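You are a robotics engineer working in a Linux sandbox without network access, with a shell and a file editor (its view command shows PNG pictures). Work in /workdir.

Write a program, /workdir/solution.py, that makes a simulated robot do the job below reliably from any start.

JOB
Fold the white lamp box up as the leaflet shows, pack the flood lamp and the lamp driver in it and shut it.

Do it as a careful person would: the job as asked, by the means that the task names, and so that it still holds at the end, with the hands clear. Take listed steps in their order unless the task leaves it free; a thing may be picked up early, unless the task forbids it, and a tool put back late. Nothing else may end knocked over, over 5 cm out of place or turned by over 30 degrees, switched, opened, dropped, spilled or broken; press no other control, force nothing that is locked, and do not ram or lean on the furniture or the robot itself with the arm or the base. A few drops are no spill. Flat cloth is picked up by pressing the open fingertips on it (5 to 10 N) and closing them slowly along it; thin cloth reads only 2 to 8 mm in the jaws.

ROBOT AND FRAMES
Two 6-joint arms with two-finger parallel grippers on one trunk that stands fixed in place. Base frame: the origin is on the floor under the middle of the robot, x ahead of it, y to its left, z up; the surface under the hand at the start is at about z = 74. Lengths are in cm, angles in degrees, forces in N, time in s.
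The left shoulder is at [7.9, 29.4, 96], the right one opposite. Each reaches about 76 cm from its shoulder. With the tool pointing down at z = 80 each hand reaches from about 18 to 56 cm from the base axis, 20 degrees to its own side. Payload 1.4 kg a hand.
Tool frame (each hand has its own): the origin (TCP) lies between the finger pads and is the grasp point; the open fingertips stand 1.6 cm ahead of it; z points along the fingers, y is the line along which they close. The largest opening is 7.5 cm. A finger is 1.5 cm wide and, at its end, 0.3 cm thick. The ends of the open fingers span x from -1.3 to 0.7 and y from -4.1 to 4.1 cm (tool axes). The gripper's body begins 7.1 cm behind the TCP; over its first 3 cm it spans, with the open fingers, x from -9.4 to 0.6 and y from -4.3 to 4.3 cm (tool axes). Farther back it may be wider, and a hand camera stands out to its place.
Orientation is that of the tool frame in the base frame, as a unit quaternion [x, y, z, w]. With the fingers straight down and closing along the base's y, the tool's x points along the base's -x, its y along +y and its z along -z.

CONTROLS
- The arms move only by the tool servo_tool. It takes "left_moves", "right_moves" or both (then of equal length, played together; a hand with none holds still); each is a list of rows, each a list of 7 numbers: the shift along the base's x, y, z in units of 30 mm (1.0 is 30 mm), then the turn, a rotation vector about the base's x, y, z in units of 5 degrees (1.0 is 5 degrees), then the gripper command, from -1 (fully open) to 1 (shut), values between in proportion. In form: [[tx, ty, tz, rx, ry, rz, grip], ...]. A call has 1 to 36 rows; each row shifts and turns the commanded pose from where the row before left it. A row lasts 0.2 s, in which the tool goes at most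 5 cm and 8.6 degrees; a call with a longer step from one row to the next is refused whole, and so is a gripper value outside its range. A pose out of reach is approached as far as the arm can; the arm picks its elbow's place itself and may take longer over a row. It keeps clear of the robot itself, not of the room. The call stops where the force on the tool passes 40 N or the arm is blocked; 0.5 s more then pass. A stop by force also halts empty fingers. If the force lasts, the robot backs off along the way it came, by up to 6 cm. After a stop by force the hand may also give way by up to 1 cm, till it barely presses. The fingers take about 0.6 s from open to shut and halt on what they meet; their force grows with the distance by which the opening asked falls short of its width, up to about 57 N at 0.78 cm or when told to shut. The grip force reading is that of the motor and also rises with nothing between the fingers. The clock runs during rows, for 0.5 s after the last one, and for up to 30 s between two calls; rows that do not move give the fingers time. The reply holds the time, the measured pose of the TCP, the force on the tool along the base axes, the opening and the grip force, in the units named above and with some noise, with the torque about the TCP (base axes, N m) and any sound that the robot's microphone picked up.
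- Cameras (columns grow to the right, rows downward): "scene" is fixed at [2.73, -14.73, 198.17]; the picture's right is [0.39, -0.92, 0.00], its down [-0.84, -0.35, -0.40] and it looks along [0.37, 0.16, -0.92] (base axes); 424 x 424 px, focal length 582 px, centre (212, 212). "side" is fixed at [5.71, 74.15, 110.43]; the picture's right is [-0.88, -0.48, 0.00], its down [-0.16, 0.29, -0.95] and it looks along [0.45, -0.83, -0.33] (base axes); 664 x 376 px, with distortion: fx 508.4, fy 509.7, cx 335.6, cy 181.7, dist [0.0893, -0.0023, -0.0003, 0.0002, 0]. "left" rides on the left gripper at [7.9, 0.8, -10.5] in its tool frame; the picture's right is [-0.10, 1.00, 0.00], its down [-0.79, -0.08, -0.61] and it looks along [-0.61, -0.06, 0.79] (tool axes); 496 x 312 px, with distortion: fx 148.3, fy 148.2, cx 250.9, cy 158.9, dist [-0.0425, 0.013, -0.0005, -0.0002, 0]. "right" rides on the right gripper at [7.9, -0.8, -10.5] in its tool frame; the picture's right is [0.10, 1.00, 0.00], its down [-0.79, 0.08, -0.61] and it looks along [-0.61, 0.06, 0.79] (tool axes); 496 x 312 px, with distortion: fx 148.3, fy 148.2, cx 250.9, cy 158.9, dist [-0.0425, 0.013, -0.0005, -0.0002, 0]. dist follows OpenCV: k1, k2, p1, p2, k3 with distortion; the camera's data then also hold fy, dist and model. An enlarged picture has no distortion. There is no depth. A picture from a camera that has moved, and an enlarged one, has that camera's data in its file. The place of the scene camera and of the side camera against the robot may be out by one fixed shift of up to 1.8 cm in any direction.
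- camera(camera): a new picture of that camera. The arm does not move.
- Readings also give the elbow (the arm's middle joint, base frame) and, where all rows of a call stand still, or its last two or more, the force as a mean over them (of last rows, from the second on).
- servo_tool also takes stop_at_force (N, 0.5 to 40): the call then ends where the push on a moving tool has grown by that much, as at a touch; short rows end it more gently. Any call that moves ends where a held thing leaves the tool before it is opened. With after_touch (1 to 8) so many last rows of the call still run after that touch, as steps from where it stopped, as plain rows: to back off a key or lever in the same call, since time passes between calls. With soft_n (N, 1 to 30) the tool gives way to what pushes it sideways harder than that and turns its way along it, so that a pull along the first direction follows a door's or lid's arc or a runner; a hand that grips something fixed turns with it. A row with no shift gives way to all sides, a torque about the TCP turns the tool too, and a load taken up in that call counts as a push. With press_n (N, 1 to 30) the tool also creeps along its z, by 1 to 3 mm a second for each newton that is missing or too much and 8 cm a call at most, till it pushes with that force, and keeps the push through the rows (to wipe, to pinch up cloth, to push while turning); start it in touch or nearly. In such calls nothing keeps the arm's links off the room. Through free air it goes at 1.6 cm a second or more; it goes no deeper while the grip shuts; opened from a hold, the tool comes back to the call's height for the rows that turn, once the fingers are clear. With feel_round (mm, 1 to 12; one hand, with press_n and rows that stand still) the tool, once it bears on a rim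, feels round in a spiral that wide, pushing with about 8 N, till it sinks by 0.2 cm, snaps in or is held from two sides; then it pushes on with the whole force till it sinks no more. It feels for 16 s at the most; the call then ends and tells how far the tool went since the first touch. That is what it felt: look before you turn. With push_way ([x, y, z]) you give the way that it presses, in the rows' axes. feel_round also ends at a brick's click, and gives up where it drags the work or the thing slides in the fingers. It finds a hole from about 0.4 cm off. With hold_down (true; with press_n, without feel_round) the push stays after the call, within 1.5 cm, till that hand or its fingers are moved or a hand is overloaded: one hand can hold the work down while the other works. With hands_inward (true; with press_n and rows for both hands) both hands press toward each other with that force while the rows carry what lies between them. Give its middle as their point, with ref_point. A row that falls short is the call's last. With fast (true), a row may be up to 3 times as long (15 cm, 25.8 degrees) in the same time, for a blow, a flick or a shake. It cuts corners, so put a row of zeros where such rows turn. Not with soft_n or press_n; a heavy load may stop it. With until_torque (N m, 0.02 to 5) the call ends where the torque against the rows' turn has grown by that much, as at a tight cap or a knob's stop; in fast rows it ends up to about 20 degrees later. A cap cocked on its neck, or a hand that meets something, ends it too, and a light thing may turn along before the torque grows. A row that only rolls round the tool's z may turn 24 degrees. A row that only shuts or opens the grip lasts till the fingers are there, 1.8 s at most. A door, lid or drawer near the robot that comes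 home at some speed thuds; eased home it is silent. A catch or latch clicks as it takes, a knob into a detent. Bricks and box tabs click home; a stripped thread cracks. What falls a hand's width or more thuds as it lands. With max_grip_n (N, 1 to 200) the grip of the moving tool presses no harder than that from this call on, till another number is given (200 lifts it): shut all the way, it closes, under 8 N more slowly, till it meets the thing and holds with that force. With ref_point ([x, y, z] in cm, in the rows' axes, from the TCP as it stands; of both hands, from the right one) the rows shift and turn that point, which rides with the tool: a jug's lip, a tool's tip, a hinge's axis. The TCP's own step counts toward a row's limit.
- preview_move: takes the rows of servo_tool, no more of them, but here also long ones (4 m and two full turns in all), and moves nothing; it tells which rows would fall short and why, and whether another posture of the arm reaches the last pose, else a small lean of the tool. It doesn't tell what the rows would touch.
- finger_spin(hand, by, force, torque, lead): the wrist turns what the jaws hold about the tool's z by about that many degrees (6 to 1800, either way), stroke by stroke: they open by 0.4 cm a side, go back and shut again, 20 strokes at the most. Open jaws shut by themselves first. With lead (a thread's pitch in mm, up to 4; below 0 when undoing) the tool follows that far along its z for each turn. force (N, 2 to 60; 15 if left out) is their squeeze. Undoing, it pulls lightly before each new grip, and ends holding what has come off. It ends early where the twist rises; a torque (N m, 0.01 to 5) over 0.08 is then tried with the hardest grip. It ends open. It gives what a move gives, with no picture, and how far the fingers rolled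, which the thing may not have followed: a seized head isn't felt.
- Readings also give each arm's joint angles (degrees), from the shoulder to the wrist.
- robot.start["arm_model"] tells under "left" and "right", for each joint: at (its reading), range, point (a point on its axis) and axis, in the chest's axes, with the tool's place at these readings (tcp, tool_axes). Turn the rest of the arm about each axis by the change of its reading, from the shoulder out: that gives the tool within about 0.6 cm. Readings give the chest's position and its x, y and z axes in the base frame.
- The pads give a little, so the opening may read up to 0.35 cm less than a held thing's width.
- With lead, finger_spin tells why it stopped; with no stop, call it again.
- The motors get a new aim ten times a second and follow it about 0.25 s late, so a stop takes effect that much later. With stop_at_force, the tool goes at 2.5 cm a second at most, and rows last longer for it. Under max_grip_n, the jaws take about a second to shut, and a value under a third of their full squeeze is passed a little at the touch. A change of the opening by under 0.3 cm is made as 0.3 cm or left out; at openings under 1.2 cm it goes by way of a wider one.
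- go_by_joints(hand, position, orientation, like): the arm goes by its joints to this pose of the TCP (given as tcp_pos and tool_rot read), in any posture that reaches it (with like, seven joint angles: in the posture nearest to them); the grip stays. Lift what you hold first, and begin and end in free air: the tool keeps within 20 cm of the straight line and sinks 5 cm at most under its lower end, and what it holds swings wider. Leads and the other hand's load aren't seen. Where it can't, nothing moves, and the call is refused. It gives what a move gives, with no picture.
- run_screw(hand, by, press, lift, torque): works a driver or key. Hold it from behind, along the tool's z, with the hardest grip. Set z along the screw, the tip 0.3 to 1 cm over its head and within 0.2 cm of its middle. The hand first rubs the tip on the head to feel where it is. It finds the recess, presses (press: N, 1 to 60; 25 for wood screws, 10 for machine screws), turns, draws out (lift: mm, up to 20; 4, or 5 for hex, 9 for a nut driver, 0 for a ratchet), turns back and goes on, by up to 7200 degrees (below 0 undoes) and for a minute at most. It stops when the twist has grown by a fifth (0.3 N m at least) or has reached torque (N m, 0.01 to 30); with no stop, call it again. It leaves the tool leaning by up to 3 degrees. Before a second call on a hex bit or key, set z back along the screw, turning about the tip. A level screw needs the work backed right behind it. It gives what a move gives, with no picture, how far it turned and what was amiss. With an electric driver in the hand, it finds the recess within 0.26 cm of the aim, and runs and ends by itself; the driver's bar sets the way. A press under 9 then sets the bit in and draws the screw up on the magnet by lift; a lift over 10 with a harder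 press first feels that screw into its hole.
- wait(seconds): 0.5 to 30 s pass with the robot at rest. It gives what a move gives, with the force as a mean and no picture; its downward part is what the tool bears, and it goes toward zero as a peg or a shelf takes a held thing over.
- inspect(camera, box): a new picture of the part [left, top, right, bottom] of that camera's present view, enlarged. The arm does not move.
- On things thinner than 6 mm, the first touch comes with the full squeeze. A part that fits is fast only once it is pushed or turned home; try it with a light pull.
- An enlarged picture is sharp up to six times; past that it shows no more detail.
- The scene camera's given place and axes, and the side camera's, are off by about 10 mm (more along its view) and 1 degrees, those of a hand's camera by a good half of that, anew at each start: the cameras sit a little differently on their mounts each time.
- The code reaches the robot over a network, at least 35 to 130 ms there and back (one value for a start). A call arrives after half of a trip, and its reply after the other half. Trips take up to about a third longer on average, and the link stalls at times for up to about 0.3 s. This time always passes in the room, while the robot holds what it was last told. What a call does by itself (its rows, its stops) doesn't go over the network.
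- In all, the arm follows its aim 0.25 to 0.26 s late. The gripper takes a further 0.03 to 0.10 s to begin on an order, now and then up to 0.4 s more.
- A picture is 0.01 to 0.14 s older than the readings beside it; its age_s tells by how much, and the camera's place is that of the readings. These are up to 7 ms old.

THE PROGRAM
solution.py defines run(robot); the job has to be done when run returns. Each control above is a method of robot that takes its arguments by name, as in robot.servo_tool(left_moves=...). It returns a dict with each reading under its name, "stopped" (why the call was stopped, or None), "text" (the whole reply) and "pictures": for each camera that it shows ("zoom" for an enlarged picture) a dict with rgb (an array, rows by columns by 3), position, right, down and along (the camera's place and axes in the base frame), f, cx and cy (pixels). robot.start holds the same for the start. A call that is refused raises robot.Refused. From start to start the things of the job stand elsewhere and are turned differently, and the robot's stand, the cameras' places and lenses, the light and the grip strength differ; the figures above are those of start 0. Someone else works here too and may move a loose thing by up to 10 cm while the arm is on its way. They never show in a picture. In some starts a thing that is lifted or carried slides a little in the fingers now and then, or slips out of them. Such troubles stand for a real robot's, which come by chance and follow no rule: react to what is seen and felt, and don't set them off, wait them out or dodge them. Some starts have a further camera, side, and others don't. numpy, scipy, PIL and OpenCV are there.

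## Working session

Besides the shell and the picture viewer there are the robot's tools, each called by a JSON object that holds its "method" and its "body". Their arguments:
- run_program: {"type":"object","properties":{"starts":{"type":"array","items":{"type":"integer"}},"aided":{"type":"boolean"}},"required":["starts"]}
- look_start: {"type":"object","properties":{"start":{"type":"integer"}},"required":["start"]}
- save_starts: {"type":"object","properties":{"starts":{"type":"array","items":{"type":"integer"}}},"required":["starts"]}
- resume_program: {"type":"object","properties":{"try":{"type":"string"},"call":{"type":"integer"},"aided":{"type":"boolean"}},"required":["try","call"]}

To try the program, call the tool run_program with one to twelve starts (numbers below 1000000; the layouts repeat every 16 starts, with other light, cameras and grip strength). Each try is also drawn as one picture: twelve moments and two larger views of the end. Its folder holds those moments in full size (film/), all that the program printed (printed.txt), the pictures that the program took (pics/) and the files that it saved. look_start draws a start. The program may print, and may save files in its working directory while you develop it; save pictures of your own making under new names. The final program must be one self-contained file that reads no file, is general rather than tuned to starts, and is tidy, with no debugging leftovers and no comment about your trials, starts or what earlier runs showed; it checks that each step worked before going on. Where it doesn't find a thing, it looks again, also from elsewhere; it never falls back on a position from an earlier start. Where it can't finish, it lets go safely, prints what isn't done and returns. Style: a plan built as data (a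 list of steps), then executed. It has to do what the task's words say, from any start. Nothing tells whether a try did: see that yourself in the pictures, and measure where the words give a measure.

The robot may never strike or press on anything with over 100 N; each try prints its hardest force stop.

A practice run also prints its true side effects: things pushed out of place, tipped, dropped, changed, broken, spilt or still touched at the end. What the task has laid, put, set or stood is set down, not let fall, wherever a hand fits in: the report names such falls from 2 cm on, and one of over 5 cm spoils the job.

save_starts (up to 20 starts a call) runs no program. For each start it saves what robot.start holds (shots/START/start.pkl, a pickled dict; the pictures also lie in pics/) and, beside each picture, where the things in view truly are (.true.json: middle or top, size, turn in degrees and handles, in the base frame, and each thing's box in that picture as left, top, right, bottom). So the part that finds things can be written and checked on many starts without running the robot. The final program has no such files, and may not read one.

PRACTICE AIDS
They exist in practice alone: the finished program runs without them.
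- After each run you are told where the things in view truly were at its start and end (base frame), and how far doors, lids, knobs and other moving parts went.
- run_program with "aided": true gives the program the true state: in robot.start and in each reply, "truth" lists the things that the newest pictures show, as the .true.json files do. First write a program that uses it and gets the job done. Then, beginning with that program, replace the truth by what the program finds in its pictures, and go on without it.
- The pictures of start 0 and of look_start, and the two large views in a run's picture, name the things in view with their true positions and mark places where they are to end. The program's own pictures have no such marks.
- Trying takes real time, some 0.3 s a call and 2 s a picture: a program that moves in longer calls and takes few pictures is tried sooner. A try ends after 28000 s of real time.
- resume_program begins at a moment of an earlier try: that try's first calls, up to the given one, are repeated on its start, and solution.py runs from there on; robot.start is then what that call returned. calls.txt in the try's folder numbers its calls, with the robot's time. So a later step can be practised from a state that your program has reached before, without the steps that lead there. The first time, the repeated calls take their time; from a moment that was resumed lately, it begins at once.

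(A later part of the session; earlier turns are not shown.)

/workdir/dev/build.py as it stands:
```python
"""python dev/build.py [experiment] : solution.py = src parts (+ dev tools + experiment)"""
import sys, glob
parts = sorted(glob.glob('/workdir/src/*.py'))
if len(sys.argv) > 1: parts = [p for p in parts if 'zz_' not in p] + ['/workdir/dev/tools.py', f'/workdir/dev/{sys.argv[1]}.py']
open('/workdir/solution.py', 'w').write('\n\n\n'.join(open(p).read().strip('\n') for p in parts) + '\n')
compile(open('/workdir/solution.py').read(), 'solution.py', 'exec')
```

```bash
cd /workdir && cat src/f_kblank.py src/f_litems.py src/g_fold.py
```

```text
NOOKS = [(vec(x, side * y, 0), vec(cos(opening), side * sin(opening), 0)) for side in NAME
         for x, y, opening in ((5.65, 13.45, 45), (-5.65, 13.45, 135), (11.65, 10, 84), (21.65, 7.8, 50))] + [(vec(-10.7, 0, 0), vec(-1, 0, 0))]
STROKE_POSTURES = [(yaw, ahead, -3) for ahead in (0, -15, 15, -30) for yaw in (0, -30, 30)]
LOOKOUTS = ((32, 17, 20, 0, -5, 5), (42, 33, 15, 0, -22, 0), (29, 30, 15, 0, 12, 0), (40, 12, 17, 0, -20, 10))


def look_from(job, pose, frame=BASE):
    job.both([(*pose, WIDEST)], frame, step=4.5)
    return [job.eyes.look(side) for side in NAME]


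def over_blank(blank):
    x, y, _ = blank.to_base(MIDDLE)
    return Frame(np.clip(x, 30, 40), np.clip(y, -9, 9))


def survey(job):
    """Finds the flat blank, calibrates both arms on it from several postures, and maps the table."""
    views, blank = [], None
    for number, pose in enumerate(LOOKOUTS):
        if number < 2 or not blank:
            views += look_from(job, pose)
            blank = blank or job.eyes.find_blank(views[-2:])
    if not blank:
        return
    close = [view for pose in ((2, 16, 14, 0, -32, 5), (0, 13, 13, 20, -12, 35), (-1, 13, 13, -50, 0, 22))
             for view in look_from(job, pose, over_blank(blank))]
    job.box = job.eyes.find_blank(close, blank) or blank
    for view in views:
        job.eyes.place(view)
    job.table = Table(views + close, job.box)
    note_items(job, views + close)
    side = LEFT if wrap(job.box.yaw) > 0 else RIGHT
    job.goal = job.table.backed_off(Frame(max(34, job.table.edge + 12), -4 * side, 88 * side), 2.5)


def plan_stroke(job, route):
    """Two opposite nooks in the flat blank's outline by which the hands can take it farthest along the route."""
    def reach(side, frames, half, posture):
        poses = (frame.pose(side, 0, half + 0.5, 0, *posture) for frame in frames)
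        return next((k for k, (frame, pose) in enumerate(zip(frames, poses))
                     if abs(wrap(frame.yaw)) > 68 or not (job.table.has_room(pose) and job.arms[side].allows(pose))), len(frames))
    plans = []
    for (left, left_opening), (right, right_opening) in permutations(NOOKS, 2):
        half = np.linalg.norm(left - right) / 2
        line = (left - right) / (2 * half)
        if half < 11 or min(line @ left_opening, -line @ right_opening) < cos(40):
            continue
        yaw = np.degrees(np.arctan2(-line[0], line[1]))
        frames = [frame.moved(*(left + right)[:2] / 2, yaw) for frame in route]
        postures = {side: max(STROKE_POSTURES, key=lambda posture: reach(side, frames, half, posture)) for side in NAME}
        openings = {LEFT: route[0].axes @ left_opening, RIGHT: route[0].axes @ right_opening}
        plans.append((frames[:min(reach(side, frames, half, postures[side]) for side in NAME)], half, postures, openings))
    return max(plans, key=lambda plan: (len(plan[0]), -max((abs(wrap(frame.yaw)) for frame in plan[0]), default=0)))


def stroke(job, frames, half, postures, openings):
    """Two fingertips slide on the table with the blank between them."""
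    def pose(side, frame, squeeze, press, away=0.0, z=0.0):
        seated = frame.pose(side, 0, half, z, *postures[side], 0, (0, -squeeze, -press))
        return seated._replace(tip=seated.tip + away * openings[side])
    job.go({side: [pose(side, frames[0], 0, 0, 2, z) for z in (7, 1)] for side in NAME})
    job.go({side: [pose(side, frames[0], *stage) for stage in ((0, 0, 2), (0, 5, 2), (5, 5, 0))] for side in NAME}, step=0.45)
    ways = {}
    for side in NAME:
        way = [pose(side, frame, 4, 5) for frame in frames]
        pulls = np.gradient([pose.tip for pose in way], axis=0)
        pulls *= 3 / np.maximum(np.linalg.norm(pulls, axis=1, keepdims=True), 0.3)
        ways[side] = [pose._replace(push=pose.push + pull) for pose, pull in zip(way, pulls)] + [way[-1]]
    job.go(ways, step=1.0)
    now = {side: arm.pose()._replace(gap=0.0) for side, arm in job.arms.items()}
    line = (now[LEFT].tip - now[RIGHT].tip) / (2 * half)
    job.go({side: [pose._replace(tip=pose.tip + side * away * line + vec(0, 0, up)) for away, up in ((0.5, 0), (1.5, 0.8), (2, 8))]
            for side, pose in now.items()}, step=1.5)


def place_blank(job):
    """Takes the flat blank toward its place, crosswise before the robot."""
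    route = job.table.route(job.box, job.goal)
    frames, *grip = plan_stroke(job, route)
    if len(frames) < 2:
        raise Trouble('the hands cannot reach the flat blank')
    stroke(job, frames, *grip)
    guess = route[len(frames) - 1]
    for pose, frame in [((1, 13, 12, 0, -8, 15), over_blank(guess))] + [(pose, BASE) for pose in LOOKOUTS]:
        blank = job.eyes.find_blank(look_from(job, pose, frame), guess)
        if blank:
            job.box = blank
            return
    raise Trouble('the flat blank is not to be seen')


def blank_placed(job):
    return abs(wrap(job.goal.yaw - job.box.yaw)) < 8 and abs(job.goal.x - job.box.x) < 2.5 and abs(job.goal.y - job.box.y) < 3.5
PACKING_LEAN = -35
PACKED_AT = {LAMP: (0.2, 2.3), DRIVER: (0.2, -3.6)}


def note_items(job, views):
    """Keeps the clearest sighting of the lamp and of the driver."""
    for view in views:
        for name, item in find_items(view).items():
            if name not in job.items or item.misfit < job.items[name].misfit:
                job.items[name] = item


def locate(job, name):
    """The item as last seen, or else as seen from one lookout after another."""
    for pose in LOOKOUTS:
        if name not in job.items:
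            job.go({side: [job.stand_by(side)] for side in NAME})
            note_items(job, look_from(job, pose))
    if name not in job.items:
        raise Trouble(f'the {name} is not to be seen')
    return job.items[name]


def grasp(job, item, leans):
    """The handiest way to take the item across a width that fits: the hand, a frame on the item, that width and the lean."""
    side = LEFT if item.frame.y > 0 else RIGHT
    frames = [(item.frame.moved(0, 0, yaw), item.size[1 - yaw // 90 % 2]) for yaw in (0, 90, 180, 270)]
    frames.sort(key=lambda choice: abs(wrap(choice[0].yaw + 25 * side)))
    return next(((side, frame, width, lean) for lean in leans for frame, width in frames
                 if width < 6 and all(job.arms[side].allows(frame.pose(side, 0, 0, z, 0, lean)) for z in (0, 9))), None)


def look_closely(job, side, name):
    view = job.eyes.look(side)
    middle = view.project(job.items.pop(name).frame.to_base([0, 0, 1]))
    left, top = np.clip(middle - [80, 50], 0, [336, 212]).astype(int).tolist()
    item = find_items(job.eyes.look(side, [left, top, left + 160, top + 100])).get(name) or find_items(view).get(name)
    if item:
        job.items[name] = item
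    return item


def pick(job, name, leans):
    """Takes the item off the table. Returns the hand, the width it holds and its lean, or None if it has not got it."""
    planned = grasp(job, locate(job, name), leans)
    if not planned:
        raise Trouble(f'the {name} is out of reach')
    side, hover, _, lean = planned
    job.go({side: [(0, 0, 9, 0, lean, 0, WIDEST)], -side: [job.stand_by(-side)]}, hover, step=4.5)
    item = look_closely(job, side, name)
    seen = item and grasp(job, item, [lean])
    if not seen or seen[0] != side or np.linalg.norm(seen[1].origin - hover.origin) > 3:
        return None
    _, frame, width, _ = seen
    job.go({side: [(0, 0, z, 0, lean, 0, WIDEST) for z in (7, 4)]}, frame)
    job.go({side: [(0, 0, 0.9, 0, lean, 0, WIDEST)]}, frame, step=1.0)
    job.go({side: [(0, 0, 0.9, 0, lean, 0, 0)] * 7 + [(0, 0, 2.5, 0, lean, 0, 0)]}, frame, step=1.0, carrying=True, max_grip_n=40)
    if holds(job, side, width):
        return side, width, lean
    drop_hold(job, side)
    return None


def holds(job, side, width):
    return -0.7 < job.arms[side].gap - width < 0.4


def drop_hold(job, side):
    """The hand opens and rises from where it is."""
    here = job.arms[side].aim._replace(gap=WIDEST, push=np.zeros(3))
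    job.go({side: [here] * 4 + [here._replace(tip=vec(*here.tip[:2], max(here.tip[2], TABLE + 10)))]}, max_grip_n=200)


def set_down(job, side, frame, z, lean, width):
    job.go({side: [(0, 0, z + 2, 0, lean)]}, frame, step=1.5, carrying=True)
    job.go({side: [(0, 0, z, 0, lean)] * 2}, frame, step=0.5, carrying=True)
    job.go({side: [(0, 0, z, 0, lean, 0, width + 0.8)] * 4 + [(-0.3, 0, z + 3, 0, lean, 0, width + 0.8)]}, frame, step=1.0, max_grip_n=200)
    job.go({side: [(-2, 0, 10, 0, lean, 0, width + 0.8)]}, frame)


def busy_cells(job):
    """Where on the table the blank and the hands will pass."""
    grid = job.table.grid
    return job.table.covered(job.table.route(job.box, job.goal), 6.5) | (np.hypot(grid[..., 0] - 37, grid[..., 1]) < 30)


def parked(job, name):
    item = job.items.get(name)
    return bool(item and grasp(job, item, [PACKING_LEAN]) and not job.table.read(np.float32(busy_cells(job)), item.frame.origin))


def park(job, name):
    """Sets the item aside, where it is out of the way and handy."""
    locate(job, name)
    held = not parked(job, name) and pick(job, name, (-25, -10, 5, -40))
    if not held:
        return
    side, width, lean = held
    grid, item = job.table.grid, job.items.pop(name)
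    spots = grid[(busy_cells(job) == 0) & (job.table.room > 6) & (grid[..., 0] > 35) & (grid[..., 0] < 54)]
    spot = Frame(*min(spots, key=lambda point: np.linalg.norm(point[:2] - [41, 33 * side]), default=(41, 33 * side))[:2])
    if job.go({side: [(0, 0, 2.7, 0, lean)]}, spot, step=2.5, carrying=True) and holds(job, side, width):
        set_down(job, side, spot, 0.8, lean, width)
        job.items[name] = item._replace(frame=spot.moved(0, 0, 0 if width == item.size[1] else 90))
    else:
        drop_hold(job, side)


def pack(job, name):
    job.let_go()
    held = pick(job, name, [PACKING_LEAN])
    if not held:
        return
    side, width, lean = held
    del job.items[name]
    spot, lifted = job.box.moved(*PACKED_AT[name]), job.arms[side].aim
    way = [lifted._replace(tip=lifted.tip + vec(0, 0, 3)), (-1, 16, 8.7, 0, lean), (-0.5, 0, 8.7, 0, lean)]
    if job.go({side: way}, spot, step=2.5, carrying=True) and holds(job, side, width):
        set_down(job, side, spot, 1.1, lean, width)
        job.packed.add(name)
    else:
        drop_hold(job, side)
    job.go({side: [job.stand_by(side)]})
    job.see()
def between(first, last, spacing=15):
    return np.linspace(first, last, int(abs(last - first) / spacing) + 2)


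def outside(angle, radius):
    """Where a fingertip touches the outside of a panel folded by this angle: across from its crease, and above."""
    return radius * cos(angle) + FINGER_HALF * sin(angle), radius * sin(angle) - FINGER_HALF * cos(angle)


def pin(job, side, way_in, other, frame=None):
    """A fingertip keeps the floor pressed on the table."""
    x, y, _, *posture = way_in[-1]
    job.steady(side, way_in, [(x, y, CARD, *posture, 0, (0, 0, -force)) for force in (0, 15)], other=other, frame=frame)


def flick(job, side, frame, x, edge, radius, ahead=0):
    """A fingertip pushes against a flat panel's cut edge and carries it up by friction."""
    def pose(y, z, push=0, press=0):
        return x, y, z, 0, ahead * np.clip((z - 2) / 2.5, 0, 1), -5, 0, (0, -push, -press)
    y = edge + FINGER_HALF
    job.go({side: [pose(y + 1, 2), pose(y + 1, 1)]}, frame)
    job.go({side: [pose(y + 1, 0), pose(y + 1, 0, 0, 5), pose(y, 0, 10, 5)]}, frame, step=0.45)
    z = frame.from_base(job.arms[side].pose().tip)[2]
    way = [pose(y, z, 10, press) for press in (3.5, 2, 0.5, -1)]
    way += [pose(y + radius * (cos(angle) - 1), z + radius * sin(angle), push) for angle, push in ((10, 10), (20, 10), (30, 10), (45, 9), (62, 5))]
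    job.go({side: way + [pose(y - 0.85 * radius, 0.8 * radius, 1)]}, frame, step=2)
    job.go({side: [pose(y - 0.5 * radius, 0.95 * radius), (x, y + 2, 5, 0, ahead / 2, 30)]}, frame)


def hoist(job, side, frame, x, ahead, crease, edge, angle):
    """Pinches the raised end of a row of panels, swings the row up about its first crease, drawn taut, and lets it back."""
    def pose(at, pull, gap=0.0, beyond=0.0):
        radius = edge - crease - 1.8 + beyond
        return (x, crease + radius * cos(at), radius * sin(at), 0, ahead * min(at / 50, 1), np.interp(at, (10, 100), (45, 0)), gap,
                (0, pull * cos(at), pull * sin(at)))
    job.go({side: [(x, edge + 0.6, 5.1, 0, 0, 45, 4), (x, edge - 2.2, 2.3, 0, 0, 45, 4)]}, frame, step=2)
    job.go({side: [(x, edge - 2.2, 2.3, 0, 0, 45, gap) for gap in (3, 2, 1, 0, 0, 0)]}, frame, max_grip_n=200)
    job.go({side: [pose(at, 5) for at in between(20, angle, 10)] + [pose(angle, 5)] + [pose(at, 3) for at in between(angle, 55, 20)]}, frame, step=2.5)
    job.go({side: [pose(55, 0, 3)] * 3 + [pose(55, 0, 3, 4)]}, frame)


def crosswise(job):
    """The side on which the lid lies, and a frame with the left hand's +y or the right hand's -y toward its end of the blank."""
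    side = LEFT if wrap(job.box.yaw) > 0 else RIGHT
    return side, job.box.moved(0, 0, -90 * side)


def wall_arc(x, first, last, force, leans):
    """A fingertip on the outside of the front or back wall takes it from one angle to another."""
    way = []
    for angle in between(first, last):
        across, z = outside(angle, 4.2)
        slant = np.interp(angle, (0, 90, 120), (150, 60, 30))
        way.append((x, HALF_WIDTH + across, z, 0, 0, np.interp(angle, (40, 90, 130), leans), 0, (0, -force * sin(slant), -force * cos(slant))))
    return way


def pin_for_back(job):
    side, frame = crosswise(job)
    pin(job, -side, [(0, 8, 9, 0, 0, 25), (0, -1.5, 7, 0, 0, 32), (0, -1.5, 1, 0, 0, 32)], (0, 29, 9), frame)


def flick_tuck(job):
    pin_for_back(job)
    flick(job, *crosswise(job), 0, 26.95, 5.6)
    job.see()


def lift_back(job):
    pin_for_back(job)
    hoist(job, *crosswise(job), 0, -20, HALF_WIDTH, 26.85, 106)
    job.see()


def pin_for_front(job):
    side, frame = crosswise(job)
    way_in = [(0, 20, 23, 0, -15, 40), (0, 8, 22, 0, -20, 30), (0, 3, 13, 0, -10, 20), (0.5, 1.5, 6, 0, 0, 20), (0.5, 1.5, 1, 0, 0, 20)]
    pin(job, side, way_in, (2.5, 15, 9), frame)


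def flick_front(job):
    pin_for_front(job)
    side, frame = crosswise(job)
    flick(job, -side, frame, 2.5, 11.3, HEIGHT)
    job.see()


def fold_front_and_back(job):
    """Each wall is taken far beyond upright; lying on the floor, it serves to hold the box while the other is folded."""
    pin_for_front(job)
    lid_side, frame = crosswise(job)
    side = -lid_side
    leans = (50, 35, 45)
    job.go({side: [(0, 13, 3, 0, 0, 45)] + wall_arc(0, 12, 90, 1, leans) + wall_arc(0, 100, 145, 4, leans)}, frame, step=2)
    across, z = outside(152, 4.2)
    job.go({side: [(0, HALF_WIDTH + across, z, 0, 0, out, 0, (0, 0, -force)) for out, force in ((45, 8), (58, 14))]}, frame, step=0.6)
    job.let_go()
    job.go({lid_side: [(0, 27, 14, 0, 0, 45), (0, 23, 5, 0, 0, 55), (0, 13, 3, 0, 0, 55)]}, frame)
    leans = (55, 42, 30)
    job.go({lid_side: wall_arc(0, 40, 90, 1, leans) + wall_arc(0, 100, 138, 4, leans)}, frame, step=1.5)
    job.go({side: [(0, HALF_WIDTH + across, z, 0, 0, 58)] + wall_arc(0, 140, 70, 0, (65, 65, 62)) + [(0, 14, 4, 0, 0, 60), (0, 22, 10, 0, 0, 30)]}, frame, step=2)
    job.go({lid_side: [(0, HALF_WIDTH + across, z, 0, 0, 30, 0, (0, -1, -force)) for force in (6, 15)]}, frame, step=0.6)
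    job.robot.wait(seconds=10)
    job.go({lid_side: wall_arc(0, 150, 70, 0, leans) + [(0, 15, 5, 0, 0, 45), (0, 22, 12, 0, 0, 10)]}, frame, step=1.5)
    job.see()


WORK_PLACE = Frame(40.5, 0, 0)


def turn_box(job):
    """The hand on the lid's side takes the front wall and turns the box till the lid is away from the robot."""
    side, frame = crosswise(job)
    start, goal = job.box, WORK_PLACE

    def pose(box, z, gap):
        return box.pose(side, -HALF_WIDTH - 0.2, 2.8, z, -90, 0, 22, gap)
    job.go({side: [(-4, 20, 25, 0, -25, 15), (-5, -2, 25, 0, -25, 0, 6), pose(start, 13, 6), pose(start, 8, 6)], -side: [job.stand_by(-side)]}, frame)
    job.go({side: [pose(start, 4, gap) for gap in (6, 4, 2, 1, 0, 0)]}, step=1.5, max_grip_n=200)
    route = [Frame(*(start.origin + (goal.origin - start.origin) * share ** 2)[:2], wrap(start.yaw) * (1 - share)) for share in np.linspace(0, 1, 10)]
    job.go({side: [pose(box, 4, 0) for box in route] + [pose(goal, 4, gap) for gap in (0, 2, 4, 4)] + [pose(goal, 9, 4)]}, step=2, swing=5)
    job.go({side: [(-6, 16, 13, -30, -10, 15)]}, goal)
    job.box = goal
    job.see()


EAR_POSTURES = {'back': ((25, 7, 47), (20, -12, 55), (25, -44, 40), (22, -48, 33)),
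                'front': ((66, -20, 33), (65, -12, 32), (64, -5, 31), (62, 5, 30))}
EAR_OVERFOLD = {'back': 158, 'front': 148}
WALL_SIGN = {'back': 1, 'front': -1}
BY_FRONT_WALL, CLEAR_OF_WALLS = (-2.2, 3.4, 0, -22, 17), (-0.5, 3.9, -85, -14, 26)
BESIDE_BOX = (-3, 21.5, 14, 0, -25, 20)


def pin_floor(job, side, hold):
    """Comes down between the walls, along the fingers."""
    x, y, yaw, ahead, out = hold
    way_in = [(x + back * sin(ahead), y + across * sin(out) - 0.3 * (z > 1), z, yaw, ahead, out) for z, back, across in ((13, 5, 4), (5, 2, 0), (1, 0, 0))]
    pin(job, side, [BESIDE_BOX] + way_in, BESIDE_BOX)


def fold_ear(job, side, wall):
    """A fingertip takes an ear far round its upright crease, and lets it spring back."""
    pin_floor(job, -side, BY_FRONT_WALL)
    name, sign = f'{NAME[side]} {wall} ear', WALL_SIGN[wall]

    def pose(angle, force=0.0, radius=3.2, off=0.0):
        angles = {**job.angles, f'left {wall} ear': angle, wall: np.interp(angle, (90, 150), (job.angles[wall], min(job.angles[wall], 62)))}
        tip = on_panel(angles, f'left {wall} ear', (sign * (HALF_WIDTH + np.interp(angle, (90, 150), (2.6, 2.1))), EAR_HINGE + radius, -0.35 - off))
        low = max(2.9 - tip[2], 0) * (angle < 90)
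        tip += vec(sign * cos(angles[wall]) / sin(angles[wall]), 0, 1) * low
        posture = [np.interp(angle, (0, 45, 90, 150), values) for values in zip(*EAR_POSTURES[wall])]
        return (*tip, *posture, 0, (-sign * force * cos(angle), -force * sin(angle), 0))
    start = min(job.angles[name], 90)
    entry = pose(start, 0, 7, 1.5)
    job.go({side: [(entry[0], max(entry[1], 16), 8, entry[3], min(entry[4], -3), entry[5]), entry, pose(start, 0, 3.2, 1.2)]})
    last = EAR_OVERFOLD[wall]
    job.go({side: [pose(angle, np.interp(angle, (0, 150), (1, 2.5))) for angle in between(start, last)] + [pose(last, 2.5)] * 14}, step=1.2)
    job.go({side: [pose(angle) for angle in between(last - 8, 70, 20)] + [(pose(70)[0], 15, 6, *pose(70)[3:])]}, step=2)
    job.see()


def right_front(job, side):
    """Pushes the front wall upright, from outside, near its end."""
    pin_floor(job, -side, CLEAR_OF_WALLS)
    posture = (66, -25, 40)

    def pose(angle, y, force=0.0):
        across, z = outside(angle, 3.6)
        return -HALF_WIDTH - across - 0.3, y, z, *posture, 0, (force, 0, 0)
    start = job.angles['front'] - 22
    job.go({side: [(-9, 20, 10, *posture), pose(start, 13), pose(start, 6.8)]})
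    job.go({side: [pose(angle, 6.8, 1.5) for angle in between(start, 95)] + [pose(95, 6.8, 1.5)] * 3}, step=1)
    job.go({side: [pose(60, 6.8), pose(60, 13), (-7, 20, 12, 30, -25, 30)]}, step=2.5)
    job.see()


def right_back(job, side):
    """Pushes the back wall upright, from outside, reaching in under the lid's wing."""
    pin_floor(job, -side, CLEAR_OF_WALLS)

    def pose(angle, y, force=0.0):
        across, z = outside(angle, 3.6)
        return HALF_WIDTH + across + 0.3, y, z + (y - 7) * 0.3, 0, 4, 67, 0, (-force, 0, 0)
    start = job.angles['back'] - 22
    job.go({side: [(3, 21, 11, 0, -15, 45), pose(start, 16), pose(start, 12), pose(start, 7)]})
    job.go({side: [pose(angle, 7, 1.5) for angle in between(start, 104)] + [pose(104, 7, 1.5)] * 8}, step=1)
    job.go({side: [pose(66, 7), pose(66, 12), pose(66, 16), (3, 22, 10, 0, -10, 40)]}, step=2.5)
    job.see()


def jaws(job, side, stages):
    """Poses of a hand that closes across a side wall. A stage: the upper fingertip's y and z, opening, outward lean and push."""
    def pose(y, z, gap, out, push=0, press=0):
        place = job.box.pose(side, -1.7, y + gap / 2 * cos(out), z - gap / 2 * sin(out), gap=gap, push=(0, -push, -press))
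        return place._replace(axes=job.box.axes @ turn(-side * out) @ turn(y=-26) @ DOWN)
    return {side: [pose(*stage) for stage in stages]}


def flick_side(job, side):
    """Lifts the inner wall's end off the table."""
    pin_floor(job, -side, CLEAR_OF_WALLS)
    flick(job, side, job.box, -2.5, 21.3, 6, -20)
    job.see()


def lift_side(job, side):
    pin_floor(job, -side, CLEAR_OF_WALLS)
    hoist(job, side, job.box, -2, -24, HALF_LENGTH, 21.3, 92)
    job.see()


def crease_top(job, side):
    """The shut fingers take the row of side panels upright by the inner wall, and then iron its narrow top flat."""
    pin_floor(job, -side, CLEAR_OF_WALLS)
    arc = [(HALF_LENGTH + radius * cos(angle), radius * sin(angle), 0, 65) for angle, radius in ((45, 8.1), (60, 8.2), (75, 8.3), (90, 8.5))]
    job.go(jaws(job, side, ((22, 10, 0, 45), (20, 5.5, 0, 60), (15.5, 4.3, 0, 64))))
    job.go(jaws(job, side, arc + [(6.9, 8.2, 0, 65), (6.6, 7, 0, 65)]), step=1.2)
    job.go(jaws(job, side, ((6.6, 6.4, 0, 65, 2, 3), (6.6, 6.1, 0, 65, 6, 21))), step=0.5)
    job.robot.wait(seconds=4)
    job.go(jaws(job, side, ((6.6, 6.1, 0, 65, 1, 2), (7.6, 7.6, 0, 65), (11, 9, 0, 65))), step=1.5)
    job.see()


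def roll_side(job, side):
    """The lower fingertip backs the outer wall, while the upper one rolls the inner wall down over the ears."""
    job.go(jaws(job, side, ((12, 9.5, 6, 62), (9, 8.4, 6, 62), (6.2, 7.4, 5.6, 60))), step=1.5, max_grip_n=200)
    job.go(jaws(job, side, ((4.9, 7.4, 5.7, 47), (4.9, 6.5, 5, 42), (5, 5.3, 4.3, 34), (5.3, 4.2, 3.6, 22), (5.8, 3.3, 2.9, 12),
                            (6.4, 2.8, 2.3, 4), (7.2, 2.8, 1.5, 0))), step=0.6, swing=4)
    job.go(jaws(job, side, [(8, 3, 0.7, 0)] * 3))


def lock_side(job, side):
    """Pinches the rolled wall and pushes it down till its tab clicks into the floor's slot."""
    pin_floor(job, -side, CLEAR_OF_WALLS)
    job.arms.clicks = 0
    roll_side(job, side)
    job.go(jaws(job, side, [(8.35, 3, 0, 0)] * 4), max_grip_n=15)
    for force in (16, 21, 26):
        if not job.arms.clicks:
            job.go(jaws(job, side, [(8.35, 3, 0, 0, 0, force)] * 2), step=0.4)
    job.robot.wait(seconds=2)
    if job.arms.clicks:
        job.locked.add(side)
    job.go(jaws(job, side, [(8.35, 2.6, 0, 0, 0, 8), (6.85, 2.6, 3, 0, 0, 3), (6.85, 2.6, 3, 0), (6.85, 2.8, 3, 0)]), step=1.5, max_grip_n=200)
    job.go({side: [(-4.5, 8.35, 9, 0, -26, 0, 3), BESIDE_BOX]}, step=2)
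    job.see()
```

```bash
cd /workdir && cat src/h_shut.py src/d_view.py src/d_witems.py src/e_eyes.py
```

```text
LID_X, LID_HINGE, WING_LEAN = HALF_WIDTH, HEIGHT + 0.1, 75


def across_lid(stages):
    """Poses of a hand that reaches in from the side and closes across the upright lid.

    A stage: how far the front and the rear pad are before the lid, and the fingertips' y and z.
    """
    return [(LID_X - (front + rear) / 2, y, z, -90, 0, WING_LEAN, front - rear) for front, rear, y, z in stages]


BESIDE_LID = (2, 21, 15, -80, 0, 55)


def hold_lid(job, side):
    """Pinches the lid across its flat wing."""
    job.steady(side, [BESIDE_LID] + across_lid([(2, -2, 16, 12), (2, -2, 6.2, 10)]), across_lid([(0, 0, 6.2, 10)] * 5),
               across_lid([(1.5, -1.5, 6.2, 10)] * 3 + [(1.5, -1.5, 15.5, 11)]) + [BESIDE_LID], BESIDE_LID)


def hold_front(job, side):
    """Pinches the front wall."""
    def pose(z, gap):
        return -HALF_WIDTH, 4 + (z - 4.5) * 0.5, z, -90, 0, 32, gap
    beside = (-5, 19, 15, -75, 0, 40, 3.5)
    job.steady(side, [beside, pose(9, 3.5), pose(4.5, 3.5)], [pose(4.5, 0)] * 5, [pose(4.5, 3)] * 3 + [pose(10, 3), beside], BESIDE_LID)


def fold_wing(job, side, hold):
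    """The front fingertip sweeps a wing round till it nearly lies on the lid, which the rear finger backs."""
    def stage(angle):
        radius = np.interp(angle, (45, 150), (3.4, 2.6))
        front = radius * sin(angle) + np.interp(angle, (0, 90, 180), (-0.6, 0, 0.2))
        rear = min(front, np.interp(angle, (120, 150), (-1.3, -0.2)))
        return front, rear, WING_HINGE + radius * cos(angle) + np.interp(angle, (0, 90, 180), (0, 0.45, 0)), 9.8
    hold(job, -side)
    job.go({side: across_lid([(-2.5, -2.5, 15.5, 10.5)])}, step=2.5, max_grip_n=200)
    job.go({side: across_lid([(-2.5, -2.5, 11.2, 9.8)])}, step=1)
    job.go({side: across_lid([stage(angle) for angle in between(0, WING_OVERFOLD)] + [stage(WING_OVERFOLD)] * 8)}, step=0.8)
    job.go({side: across_lid([stage(angle) for angle in between(WING_OVERFOLD, 70)] + [(3.2, -1.2, 16, 12)]) + [BESIDE_LID]}, step=1.5)
    job.see()


WING_OVERFOLD = 165


def way_of(angle):
    """The direction of a panel that is turned this far from upright toward the front."""
    return vec(-sin(angle), 0, cos(angle))


def on_lid(lid, y, posture, force=0.0, radius=7.5, off=0.0):
    """A fingertip on the outside of the lid."""
    normal = way_of(lid - 90)
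    return (*(vec(LID_X, y, LID_HINGE) + radius * way_of(lid) + (0.45 + off) * normal), *posture, 0, -force * normal)


def on_tuck(lid, tuck, y, posture, force=0.0, radius=4.0, off=0.0):
    """A fingertip on the outside of the tuck flap."""
    normal = way_of(lid + tuck - 90)
    tip = vec(LID_X, y, LID_HINGE) + LID_DEPTH * way_of(lid) + radius * way_of(lid + tuck) + (0.45 + off) * normal
    return (*tip, *posture, 0, -force * normal)


def lid_angle(job):
    return job.angles['lid'] + job.angles['back'] - 90


def fold_tuck(job, side):
    """A fingertip sweeps the tuck flap forward and down."""
    hold_lid(job, -side)
    lid, start, posture = lid_angle(job), job.angles['tuck'], (0, -5, 55)
    job.go({side: [(6, 18, 20, *posture), on_tuck(lid, start, 9, posture, off=2), on_tuck(lid, start, 2, posture, off=1.5)]})
    way = [on_tuck(lid, angle, 2, posture, 2) for angle in between(start, TUCK_OVERFOLD)]
    job.go({side: way + way[-1:] * 3}, step=1.0)
    job.go({side: [on_tuck(lid, angle, 2, posture) for angle in between(TUCK_OVERFOLD, 50)] + [(0, 17, 22, *posture)]}, step=2)
    job.see()


TUCK_OVERFOLD = 125


def shut_lid(job, side):
    """One fingertip steers the tuck flap in behind the front wall; the other hand follows the lid and presses it down."""
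    job.let_go()
    job.see()
    lid, tuck, steering, pressing = lid_angle(job), job.angles['tuck'], (-70, -25, 35), (0, 0, 42)
    job.go({side: [(-2, 16, 22, *steering), on_tuck(lid, tuck, 2, steering, off=1.5)],
            -side: [(8, 17, 17, *pressing), on_lid(lid, 4.5, pressing, off=2)]})
    job.go({side: [on_tuck(lid + share * 4, tuck + share * (90 - tuck), 2, steering, share, 3.7) for share in (0, 0.5, 1)]
            + [on_tuck(lid + 8, 105, 2, steering, 1.3, 3.7), on_tuck(max(lid + 12, 15), 116, 2, steering, 1.3, 3.7)]}, step=0.6)
    lids = between(max(lid + 15, 18), 60, 8)
    job.go({-side: [on_lid(lids[0] - 8, 4.5, pressing)]}, step=1.0)
    job.go({side: [on_tuck(angle, 116, 2, steering, 1.3, 3.7) for angle in lids],
            -side: [on_lid(angle, 4.5, pressing, 1.2) for angle in (*lids, 66, 72)]}, step=0.7)
    job.go({side: [(x, 2, z, *steering) for x, z in ((-5, 8), (-8, 9))]}, step=0.8)
    job.go({side: [(-6, 18, 14, *steering)]})
    job.go({-side: [on_lid(angle, 4.5, pressing, force) for angle, force in ((82, 2), (90, 3), (92, 6))]}, step=0.6)
    job.robot.wait(seconds=4)
    job.go({-side: [on_lid(90, 4.5, pressing), on_lid(90, 4.5, pressing, off=3), (-2, 18, 14, *pressing)]}, step=1.5)
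    job.see()
class View:
    """A picture with its camera. axes holds the picture's right, down and viewing direction as columns."""

    def __init__(self, picture):
        self.rgb = np.asarray(picture['rgb'], np.float32)
        self.place = vec(*picture['position'])
        self.axes = Rotation.from_matrix(np.array([picture[k] for k in ('right', 'down', 'along')], float).T).as_matrix()
        self.focal = vec(picture['f'], picture.get('fy') or picture['f'])
        self.centre = vec(picture['cx'], picture['cy'])
        self.lens = vec(*picture['dist']) if picture.get('dist') is not None else np.zeros(5)
        red, green, _ = cv2.split(cv2.GaussianBlur(self.rgb, (0, 0), 0.8))
        self.green = (green - red) / (green + red + 6)
        self.light = self.rgb[..., 0].copy()
        self.clear = np.ones(self.light.shape, np.float32)

    def nudged(self, change):
        """The camera's place and axes after a small shift and turn."""
        return self.place + change[:3], turn(*change[3:6]) @ self.axes

    def project(self, points, camera=None):
        """Pixel positions; far outside the picture for what lies behind or beside the camera."""
        place, axes = camera or (self.place, self.axes)
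        local = (points - place) @ axes
        depth = np.maximum(local[..., 2], 0.4 * np.linalg.norm(local[..., :2], axis=-1) + 1e-6)
        x, y = local[..., 0] / depth, local[..., 1] / depth
        k1, k2, p1, p2, k3 = self.lens
        r2 = x * x + y * y
        scale = 1 + r2 * (k1 + r2 * (k2 + r2 * k3))
        bent = np.stack([x * scale + 2 * p1 * x * y + p2 * (r2 + 2 * x * x), y * scale + p1 * (r2 + 2 * y * y) + 2 * p2 * x * y], -1)
        return bent * self.focal + self.centre

    def on_level(self, pixel, z):
        """The point at height z that shows at this pixel."""
        flat = (np.asarray(pixel) - self.centre) / self.focal
        flat = cv2.undistortPoints(flat.reshape(1, 1, 2), np.eye(3), self.lens).ravel()
        ray = self.axes @ np.r_[flat, 1]
        return self.place + ray * (z - self.place[2]) / min(ray[2], -1e-3)

    @staticmethod
    def read(image, pixels):
        """Values at pixel positions, 0 outside the picture."""
        grid = (pixels.reshape(len(pixels), -1, 2) - 0.5).astype(np.float32)
        return cv2.remap(image, grid[..., 0], grid[..., 1], cv2.INTER_LINEAR).reshape(pixels.shape[:-1] + image.shape[2:])

    def card(self):
        """1 where the picture shows something white, -1 where it shows the green table, else 0."""
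        table = self.green > 0.14
        white = (self.green < 0.07) & (self.light > 0.6 * np.percentile(self.light, 97))
        return (white.astype(np.float32) - table) * self.clear


def table_grid(cell, xs=(0.0, 90.0), ys=(-66.0, 66.0), z=TABLE):
    x, y = np.meshgrid(np.arange(*xs, cell), np.arange(*ys, cell), indexing='ij')
    return np.stack([x, y, np.full_like(x, z)], -1)


def search_blank(view):
    """The best place for the flat blank in one picture, over all places and headings, and its score."""
    cell, half = 0.5, 52
    grid = table_grid(cell, (-10, 76), (-62, 62))
    seen = view.read(view.card(), view.project(grid))
    best = (0.0, None)
    for yaw in range(-180, 180, 3):
        shape = np.zeros((2 * half + 1, 2 * half + 1), np.uint8)
        for panel in PANELS.values():
            corners = (np.c_[panel[3], np.zeros(len(panel[3]))] - MIDDLE) @ turn(z=yaw).T / cell + half
            cv2.fillPoly(shape, [np.int32(corners[:, 1::-1].round())], 1)
        inside = shape - cv2.erode(shape, np.ones((15, 15)))
        outside = cv2.dilate(shape, np.ones((11, 11))) - shape
        scores = [cv2.matchTemplate(seen, np.float32(band / band.sum()), cv2.TM_CCORR) for band in (inside, outside)]
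        score = np.minimum(scores[0], -scores[1])
        i, j = np.unravel_index(np.argmax(score), score.shape)
        if score[i, j] > best[0]:
            best = (float(score[i, j]), Frame(*(grid[i + half, j + half] - turn(z=yaw) @ MIDDLE)[:2], yaw))
    return best


def image_normals(view, points, outward, along, camera):
    """Pixel positions of edge points, and the unit direction across the edge, pointing outward."""
    pixels = view.project(points, camera)
    tangent = view.project(points + 0.05 * along, camera) - pixels
    normal = np.c_[tangent[:, 1], -tangent[:, 0]] / (np.linalg.norm(tangent, axis=1)[:, None] + 1e-9)
    return pixels, normal * np.sign(np.sum((view.project(points + 0.05 * outward, camera) - pixels) * normal, axis=1))[:, None]


def fit_outline(view, blank):
    """Moves the camera till the flat blank's outline lies on the edges between card and table.

    Returns the camera's place and axes in the blank's frame, or None if too little of the outline fits.
    """
    points, outward = blank.to_base(OUTLINE), OUTWARD @ blank.axes.T
    change, index = np.zeros(6), np.arange(len(points))
    for reach in (18, 12, 8, 5, 3, 3):
        pixels, normal = image_normals(view, points, outward, np.cross([0, 0, 1], outward), view.nudged(change))
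        steps = np.arange(-reach - 4, reach + 4.1, 0.5)
        line = pixels[:, None] + normal[:, None] * steps[:, None]
        light, green, clear = (view.read(image, line) for image in (view.light, view.green, view.clear))
        drop = (light[:, 5:-11] - light[:, 11:-5]) / (light[:, :-16] + 20)
        drop *= (green[:, 16:] > 0.12) & (green[:, :-16] < 0.08) & (clear[:, 16:] * clear[:, :-16] > 0.99)
        best = np.argmax(drop * (1 - 0.5 * np.abs(steps[8:-8]) / reach), axis=1)
        found = drop[index, best] > 0.25
        if found.sum() < 60:
            return None
        near = np.arange(-5, 6)
        slope = np.maximum(light[index[:, None], best[:, None] + 7 + near] - light[index[:, None], best[:, None] + 9 + near], 0) ** 2
        target = pixels + normal * (steps[8:-8][best] + 0.5 * slope @ near / (slope.sum(axis=1) + 1e-9))[:, None]

        def misfit(c):
            across = np.sum((view.project(points[found], view.nudged(c)) - target[found]) * normal[found], axis=1)
            return np.r_[across, c * vec(0.3, 0.3, 0.3, 0.1, 0.1, 0.1)]
        result = least_squares(misfit, change, loss='cauchy', f_scale=max(0.4, reach / 8))
        change = result.x
    if np.sum(np.abs(result.fun[:-6]) < 0.7) < max(110, 0.8 * found.sum()):
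        return None
    place, axes = view.nudged(change)
    return blank.from_base(place), blank.axes.T @ axes


LAMP, DRIVER = 'flood lamp', 'lamp driver'
SIZE = {LAMP: vec(5.6, 5.0, 2.4), DRIVER: vec(7.0, 3.2, 1.8)}
ROUNDING = {LAMP: 0.55, DRIVER: 0.25}
COMPASS = np.array([(cos(a), sin(a)) for a in range(0, 360, 15)])


class Item(NamedTuple):
    """The lamp or the driver as seen: its place, its size along that frame's axes, and how badly that fits."""
    frame: Frame
    size: np.ndarray
    misfit: float


def fit_item(view, name, size, reach, middle, scale):
    """Fits a rounded block to a silhouette, given by how far it reaches in each direction of the picture."""
    core = corners((-0.5, 0.5), (-0.5, 0.5), (0, 1)) * (size - 2 * ROUNDING[name]) + [0, 0, ROUNDING[name]]

    def misfit(values):
        return ((view.project(Frame(*values).to_base(core)) @ COMPASS.T).max(axis=0) - reach) / scale + ROUNDING[name]
    result = min((least_squares(misfit, [*middle[:2], yaw], x_scale=[1, 1, 15], max_nfev=12) for yaw in (0, 60, 120)),
                 key=lambda fit: fit.cost)
    return Item(Frame(*result.x), size, float(np.sqrt(np.mean(result.fun ** 2))))


def find_items(view):
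    """The lamp and the driver, by name, as far as this picture shows them."""
    white = np.percentile(view.light, 99)
    solid = (view.green < 0.11) & (view.light < 0.7 * white) | (view.clear == 0)
    grain = np.ones((1 + 2 * int(view.focal[0] / 300),) * 2, np.uint8)
    found = {}
    for contour in cv2.findContours(cv2.morphologyEx(np.uint8(solid), cv2.MORPH_OPEN, grain), cv2.RETR_LIST, cv2.CHAIN_APPROX_NONE)[0]:
        pixels = contour[:, 0] + 0.5
        reach = (pixels @ COMPASS.T).max(axis=0) + 0.3
        middle = view.on_level((pixels.min(axis=0) + pixels.max(axis=0)) / 2, TABLE + 1)
        scale = view.focal[0] / ((middle - view.place) @ view.axes[:, 2])
        if not (4 < (reach[:12] + reach[12:]).max() / scale < 16 and 8 < middle[0] < 70 and -64 < middle[1] < 54) \
                or cv2.contourArea(contour, True) > 0 or view.read(view.clear, pixels).min() < 0.7 \
                or pixels.min() < 1 or np.any(pixels.max(axis=0) > np.array(view.light.shape[::-1]) - 1):
            continue
        name, item = min(((name, fit_item(view, name, SIZE[name], reach, middle, scale)) for name in SIZE), key=lambda fit: fit[1].misfit)
        if item.misfit < (found[name].misfit if name in found else 0.2 + 0.5 / scale):
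            found[name] = item
    return found
FINGER = ((1.6, -0.5, 0.27), (-1.0, -3.1, 0.7), (-2.6, -5.2, 1.3), (-4.3, -9.0, 2.0), (-7.0, -9.8, 2.5))


def hand_parts(gap, whole):
    """Convex pieces of a hand in its tool frame: those its own camera sees, or the whole of it."""
    parts = [np.vstack([corners((x, 0.6), (k * gap / 2, k * (gap / 2 + thick)), (z,)) for z, x, thick in pair])
             for k in (1, -1) for pair in zip(FINGER, FINGER[1:])]
    parts.append(corners((-9.8, 0.8), (-4.8, 4.8), (-5.6, -9.5)))
    if whole:
        parts += [corners((-7.6, -1.1), (-3.3, 3.3), (-9, -21)), corners((-2, 8), (-1.4, 1.4), (-11.4, -13)),
                  corners((7, 10.8), (-2.2, 2.2), (-10, -13.7))]
    return parts


class HandCamera:
    """A hand's camera: its mount as told, and what has been learned about the mount's error."""

    def __init__(self, arm, picture):
        view = View(picture)
        self.arm, self.error = arm, np.zeros(6)
        self.place, self.axes = (view.place - arm.place) @ arm.axes, arm.axes.T @ view.axes

    def mount(self, error):
        return self.place + error[:3], turn(*error[3:]) @ self.axes

    def joints(self, view):
        """The arm's joint readings when this picture was taken."""
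        axes = view.axes @ self.axes.T
        return inverse(self.arm.side, view.place - axes @ self.place, axes)[0]

    def pose(self, joints, joint_errors, mount_error):
        place, axes = forward(self.arm.side, joints + joint_errors)[:2]
        mount_place, mount_axes = self.mount(mount_error)
        return place + axes @ mount_place, axes @ mount_axes


class Eyes:
    """Takes pictures, learns the errors of joints and camera mounts from them, and finds things."""

    def __init__(self, robot, arms):
        self.robot, self.arms = robot, arms
        self.cameras = {side: HandCamera(arms[side], robot.start['pictures'][NAME[side]]) for side in NAME}
        self.sightings, self.blanks = [], []

    def look(self, side, part=None):
        """A new picture of a hand's camera, placed where the camera truly is, with the hands masked."""
        camera = self.cameras[side]
        if part:
            view = View(self.robot.inspect(camera=NAME[side], box=part)['pictures']['zoom'])
        else:
            view = View(self.robot.camera(camera=NAME[side])['pictures'][NAME[side]])
        view.side, view.joints = side, camera.joints(view)
        self.place(view)
        for arm in self.arms.values():
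            self.mask(view, arm, whole=arm.side != side)
        return view

    def place(self, view):
        camera = self.cameras[view.side]
        view.place, view.axes = camera.pose(view.joints, camera.arm.errors, camera.error)

    @staticmethod
    def mask(view, arm, whole):
        place, axes, joints, _ = forward(arm.side, (arm.joints if whole else view.joints) + arm.errors)
        parts = [part @ axes.T + place for part in hand_parts(arm.gap, whole)]
        if whole:
            cube = corners(*[(-3.6, 3.6)] * 3)
            parts += [cube + a + (b - a) * t for a, b in zip(joints[2:4], joints[3:5]) for t in np.linspace(0, 1, 6)]
        hidden = np.zeros(view.light.shape, np.uint8)
        for part in parts:
            if np.max((part - view.place) @ view.axes[:, 2] / np.linalg.norm(part - view.place, axis=1)) > 0.4:
                cv2.fillConvexPoly(hidden, cv2.convexHull(np.int32(view.project(part))), 1)
        view.clear[cv2.dilate(hidden, np.ones((7, 7))) > 0] = 0

    def find_blank(self, views, guess=None):
        """The flat blank's place from pictures taken while it lay still. Each of them also calibrates its arm."""
        seen = []
        for view in views:
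            fit = guess and fit_outline(view, guess)
            if not fit:
                score, rough = search_blank(view)
                fit = score > 0.25 and fit_outline(view, rough)
            if fit:
                axes = view.axes @ fit[1].T
                yaw = np.degrees(np.arctan2(axes[1, 0], axes[0, 0]))
                guess = Frame(*(view.place - turn(z=yaw) @ fit[0])[:2], yaw)
                seen.append((view.side, view.joints, *fit, len(self.blanks)))
        if not seen:
            return None
        self.sightings += seen
        self.blanks.append(vec(guess.x, guess.y, guess.yaw))
        self.calibrate()
        for view in views:
            self.place(view)
        return Frame(*self.blanks[-1])

    def calibrate(self):
        spread = vec(1.0, 1.5, 1.5, 2.0, 2.0, 3.0, 0.4, 0.4, 0.4, 0.4, 0.4, 0.4)

        def misfit(values):
            errors, blanks = dict(zip(NAME, values[:24].reshape(2, 12))), [Frame(*b) for b in values[24:].reshape(-1, 3)]
            terms = [errors[side] / spread for side in NAME]
            for side, joints, place, axes, when in self.sightings:
                told_place, told_axes = self.cameras[side].pose(joints, errors[side][:6], errors[side][6:])
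                terms += [(blanks[when].to_base(place) - told_place) / 0.18, turn_of(blanks[when].axes @ axes @ told_axes.T) / 0.35]
            return np.concatenate(terms)
        first = np.concatenate([np.r_[self.arms[side].errors, self.cameras[side].error] for side in NAME] + self.blanks)
        result = least_squares(misfit, first, loss='soft_l1', f_scale=2.0, max_nfev=12)
        for side, errors in zip(NAME, result.x[:24].reshape(2, 12)):
            self.arms[side].correct(errors[:6])
            self.cameras[side].error = errors[6:]
        self.blanks = list(result.x[24:].reshape(-1, 3))
        self.fit = result.fun
```

```bash
cd /workdir && python dev/build.py e31 && tail -5 solution.py && cat dev/lg.py
```

```text
        if k in (3, 8, 12, 18, 24, 26, 29): checkpoint(job, f'after {k}')
    robot.say('ALL DONE', robot.state())
def run(robot):
    global PICS; PICS = True
    robot = Spy(robot); job = Job(robot); watch(job); drive(robot, job)
"""python dev/lg.py RUN [first [last]] : the log, with only the changed parts of the state"""
import sys, re, glob
run = sys.argv[1]; path = (glob.glob(f"/workdir/runs/{run}/log.txt") or glob.glob(f"/workdir/runs/{run}*/log.txt"))[0]; lo = int(sys.argv[2]) if len(sys.argv) > 2 else 0; hi = int(sys.argv[3]) if len(sys.argv) > 3 else 9999; last = {}; lastbox = ''
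for l in open(path):
    m = re.match(r'(\d+):', l); n = int(m[1]) if m else lo
    if ' SEE box' in l or not lo <= n <= hi: continue
    m = re.search(r'box (\S+ \S+ \S+ t\S+) (.*)', l)
    if m:
        now = dict(re.findall(r'(\w+)=(-?\d+)', m[2])); ch = {k: now.get(k, '0') for k in {**last, **now} if abs(int(now.get(k, 0)) - int(last.get(k, 0))) > 1}
        last.update(ch); l = l[:m.start()] + (f'box {m[1]} ' if m[1] != lastbox else '') + ' '.join(f'{k}={v}' for k, v in ch.items()); lastbox = m[1]
    l = re.sub(r'\[\s+', '[', re.sub(r'\s+', ' ', l)); l = re.sub(r'e\[-?0\.[0-4]? ?-?0\.[0-4]? ?-?0\.[0-4]? ?\]', '', l); l = re.sub(r'F\[-?[012] -?[012] -?[012]\]', '', l)
    print(l[:260])
```

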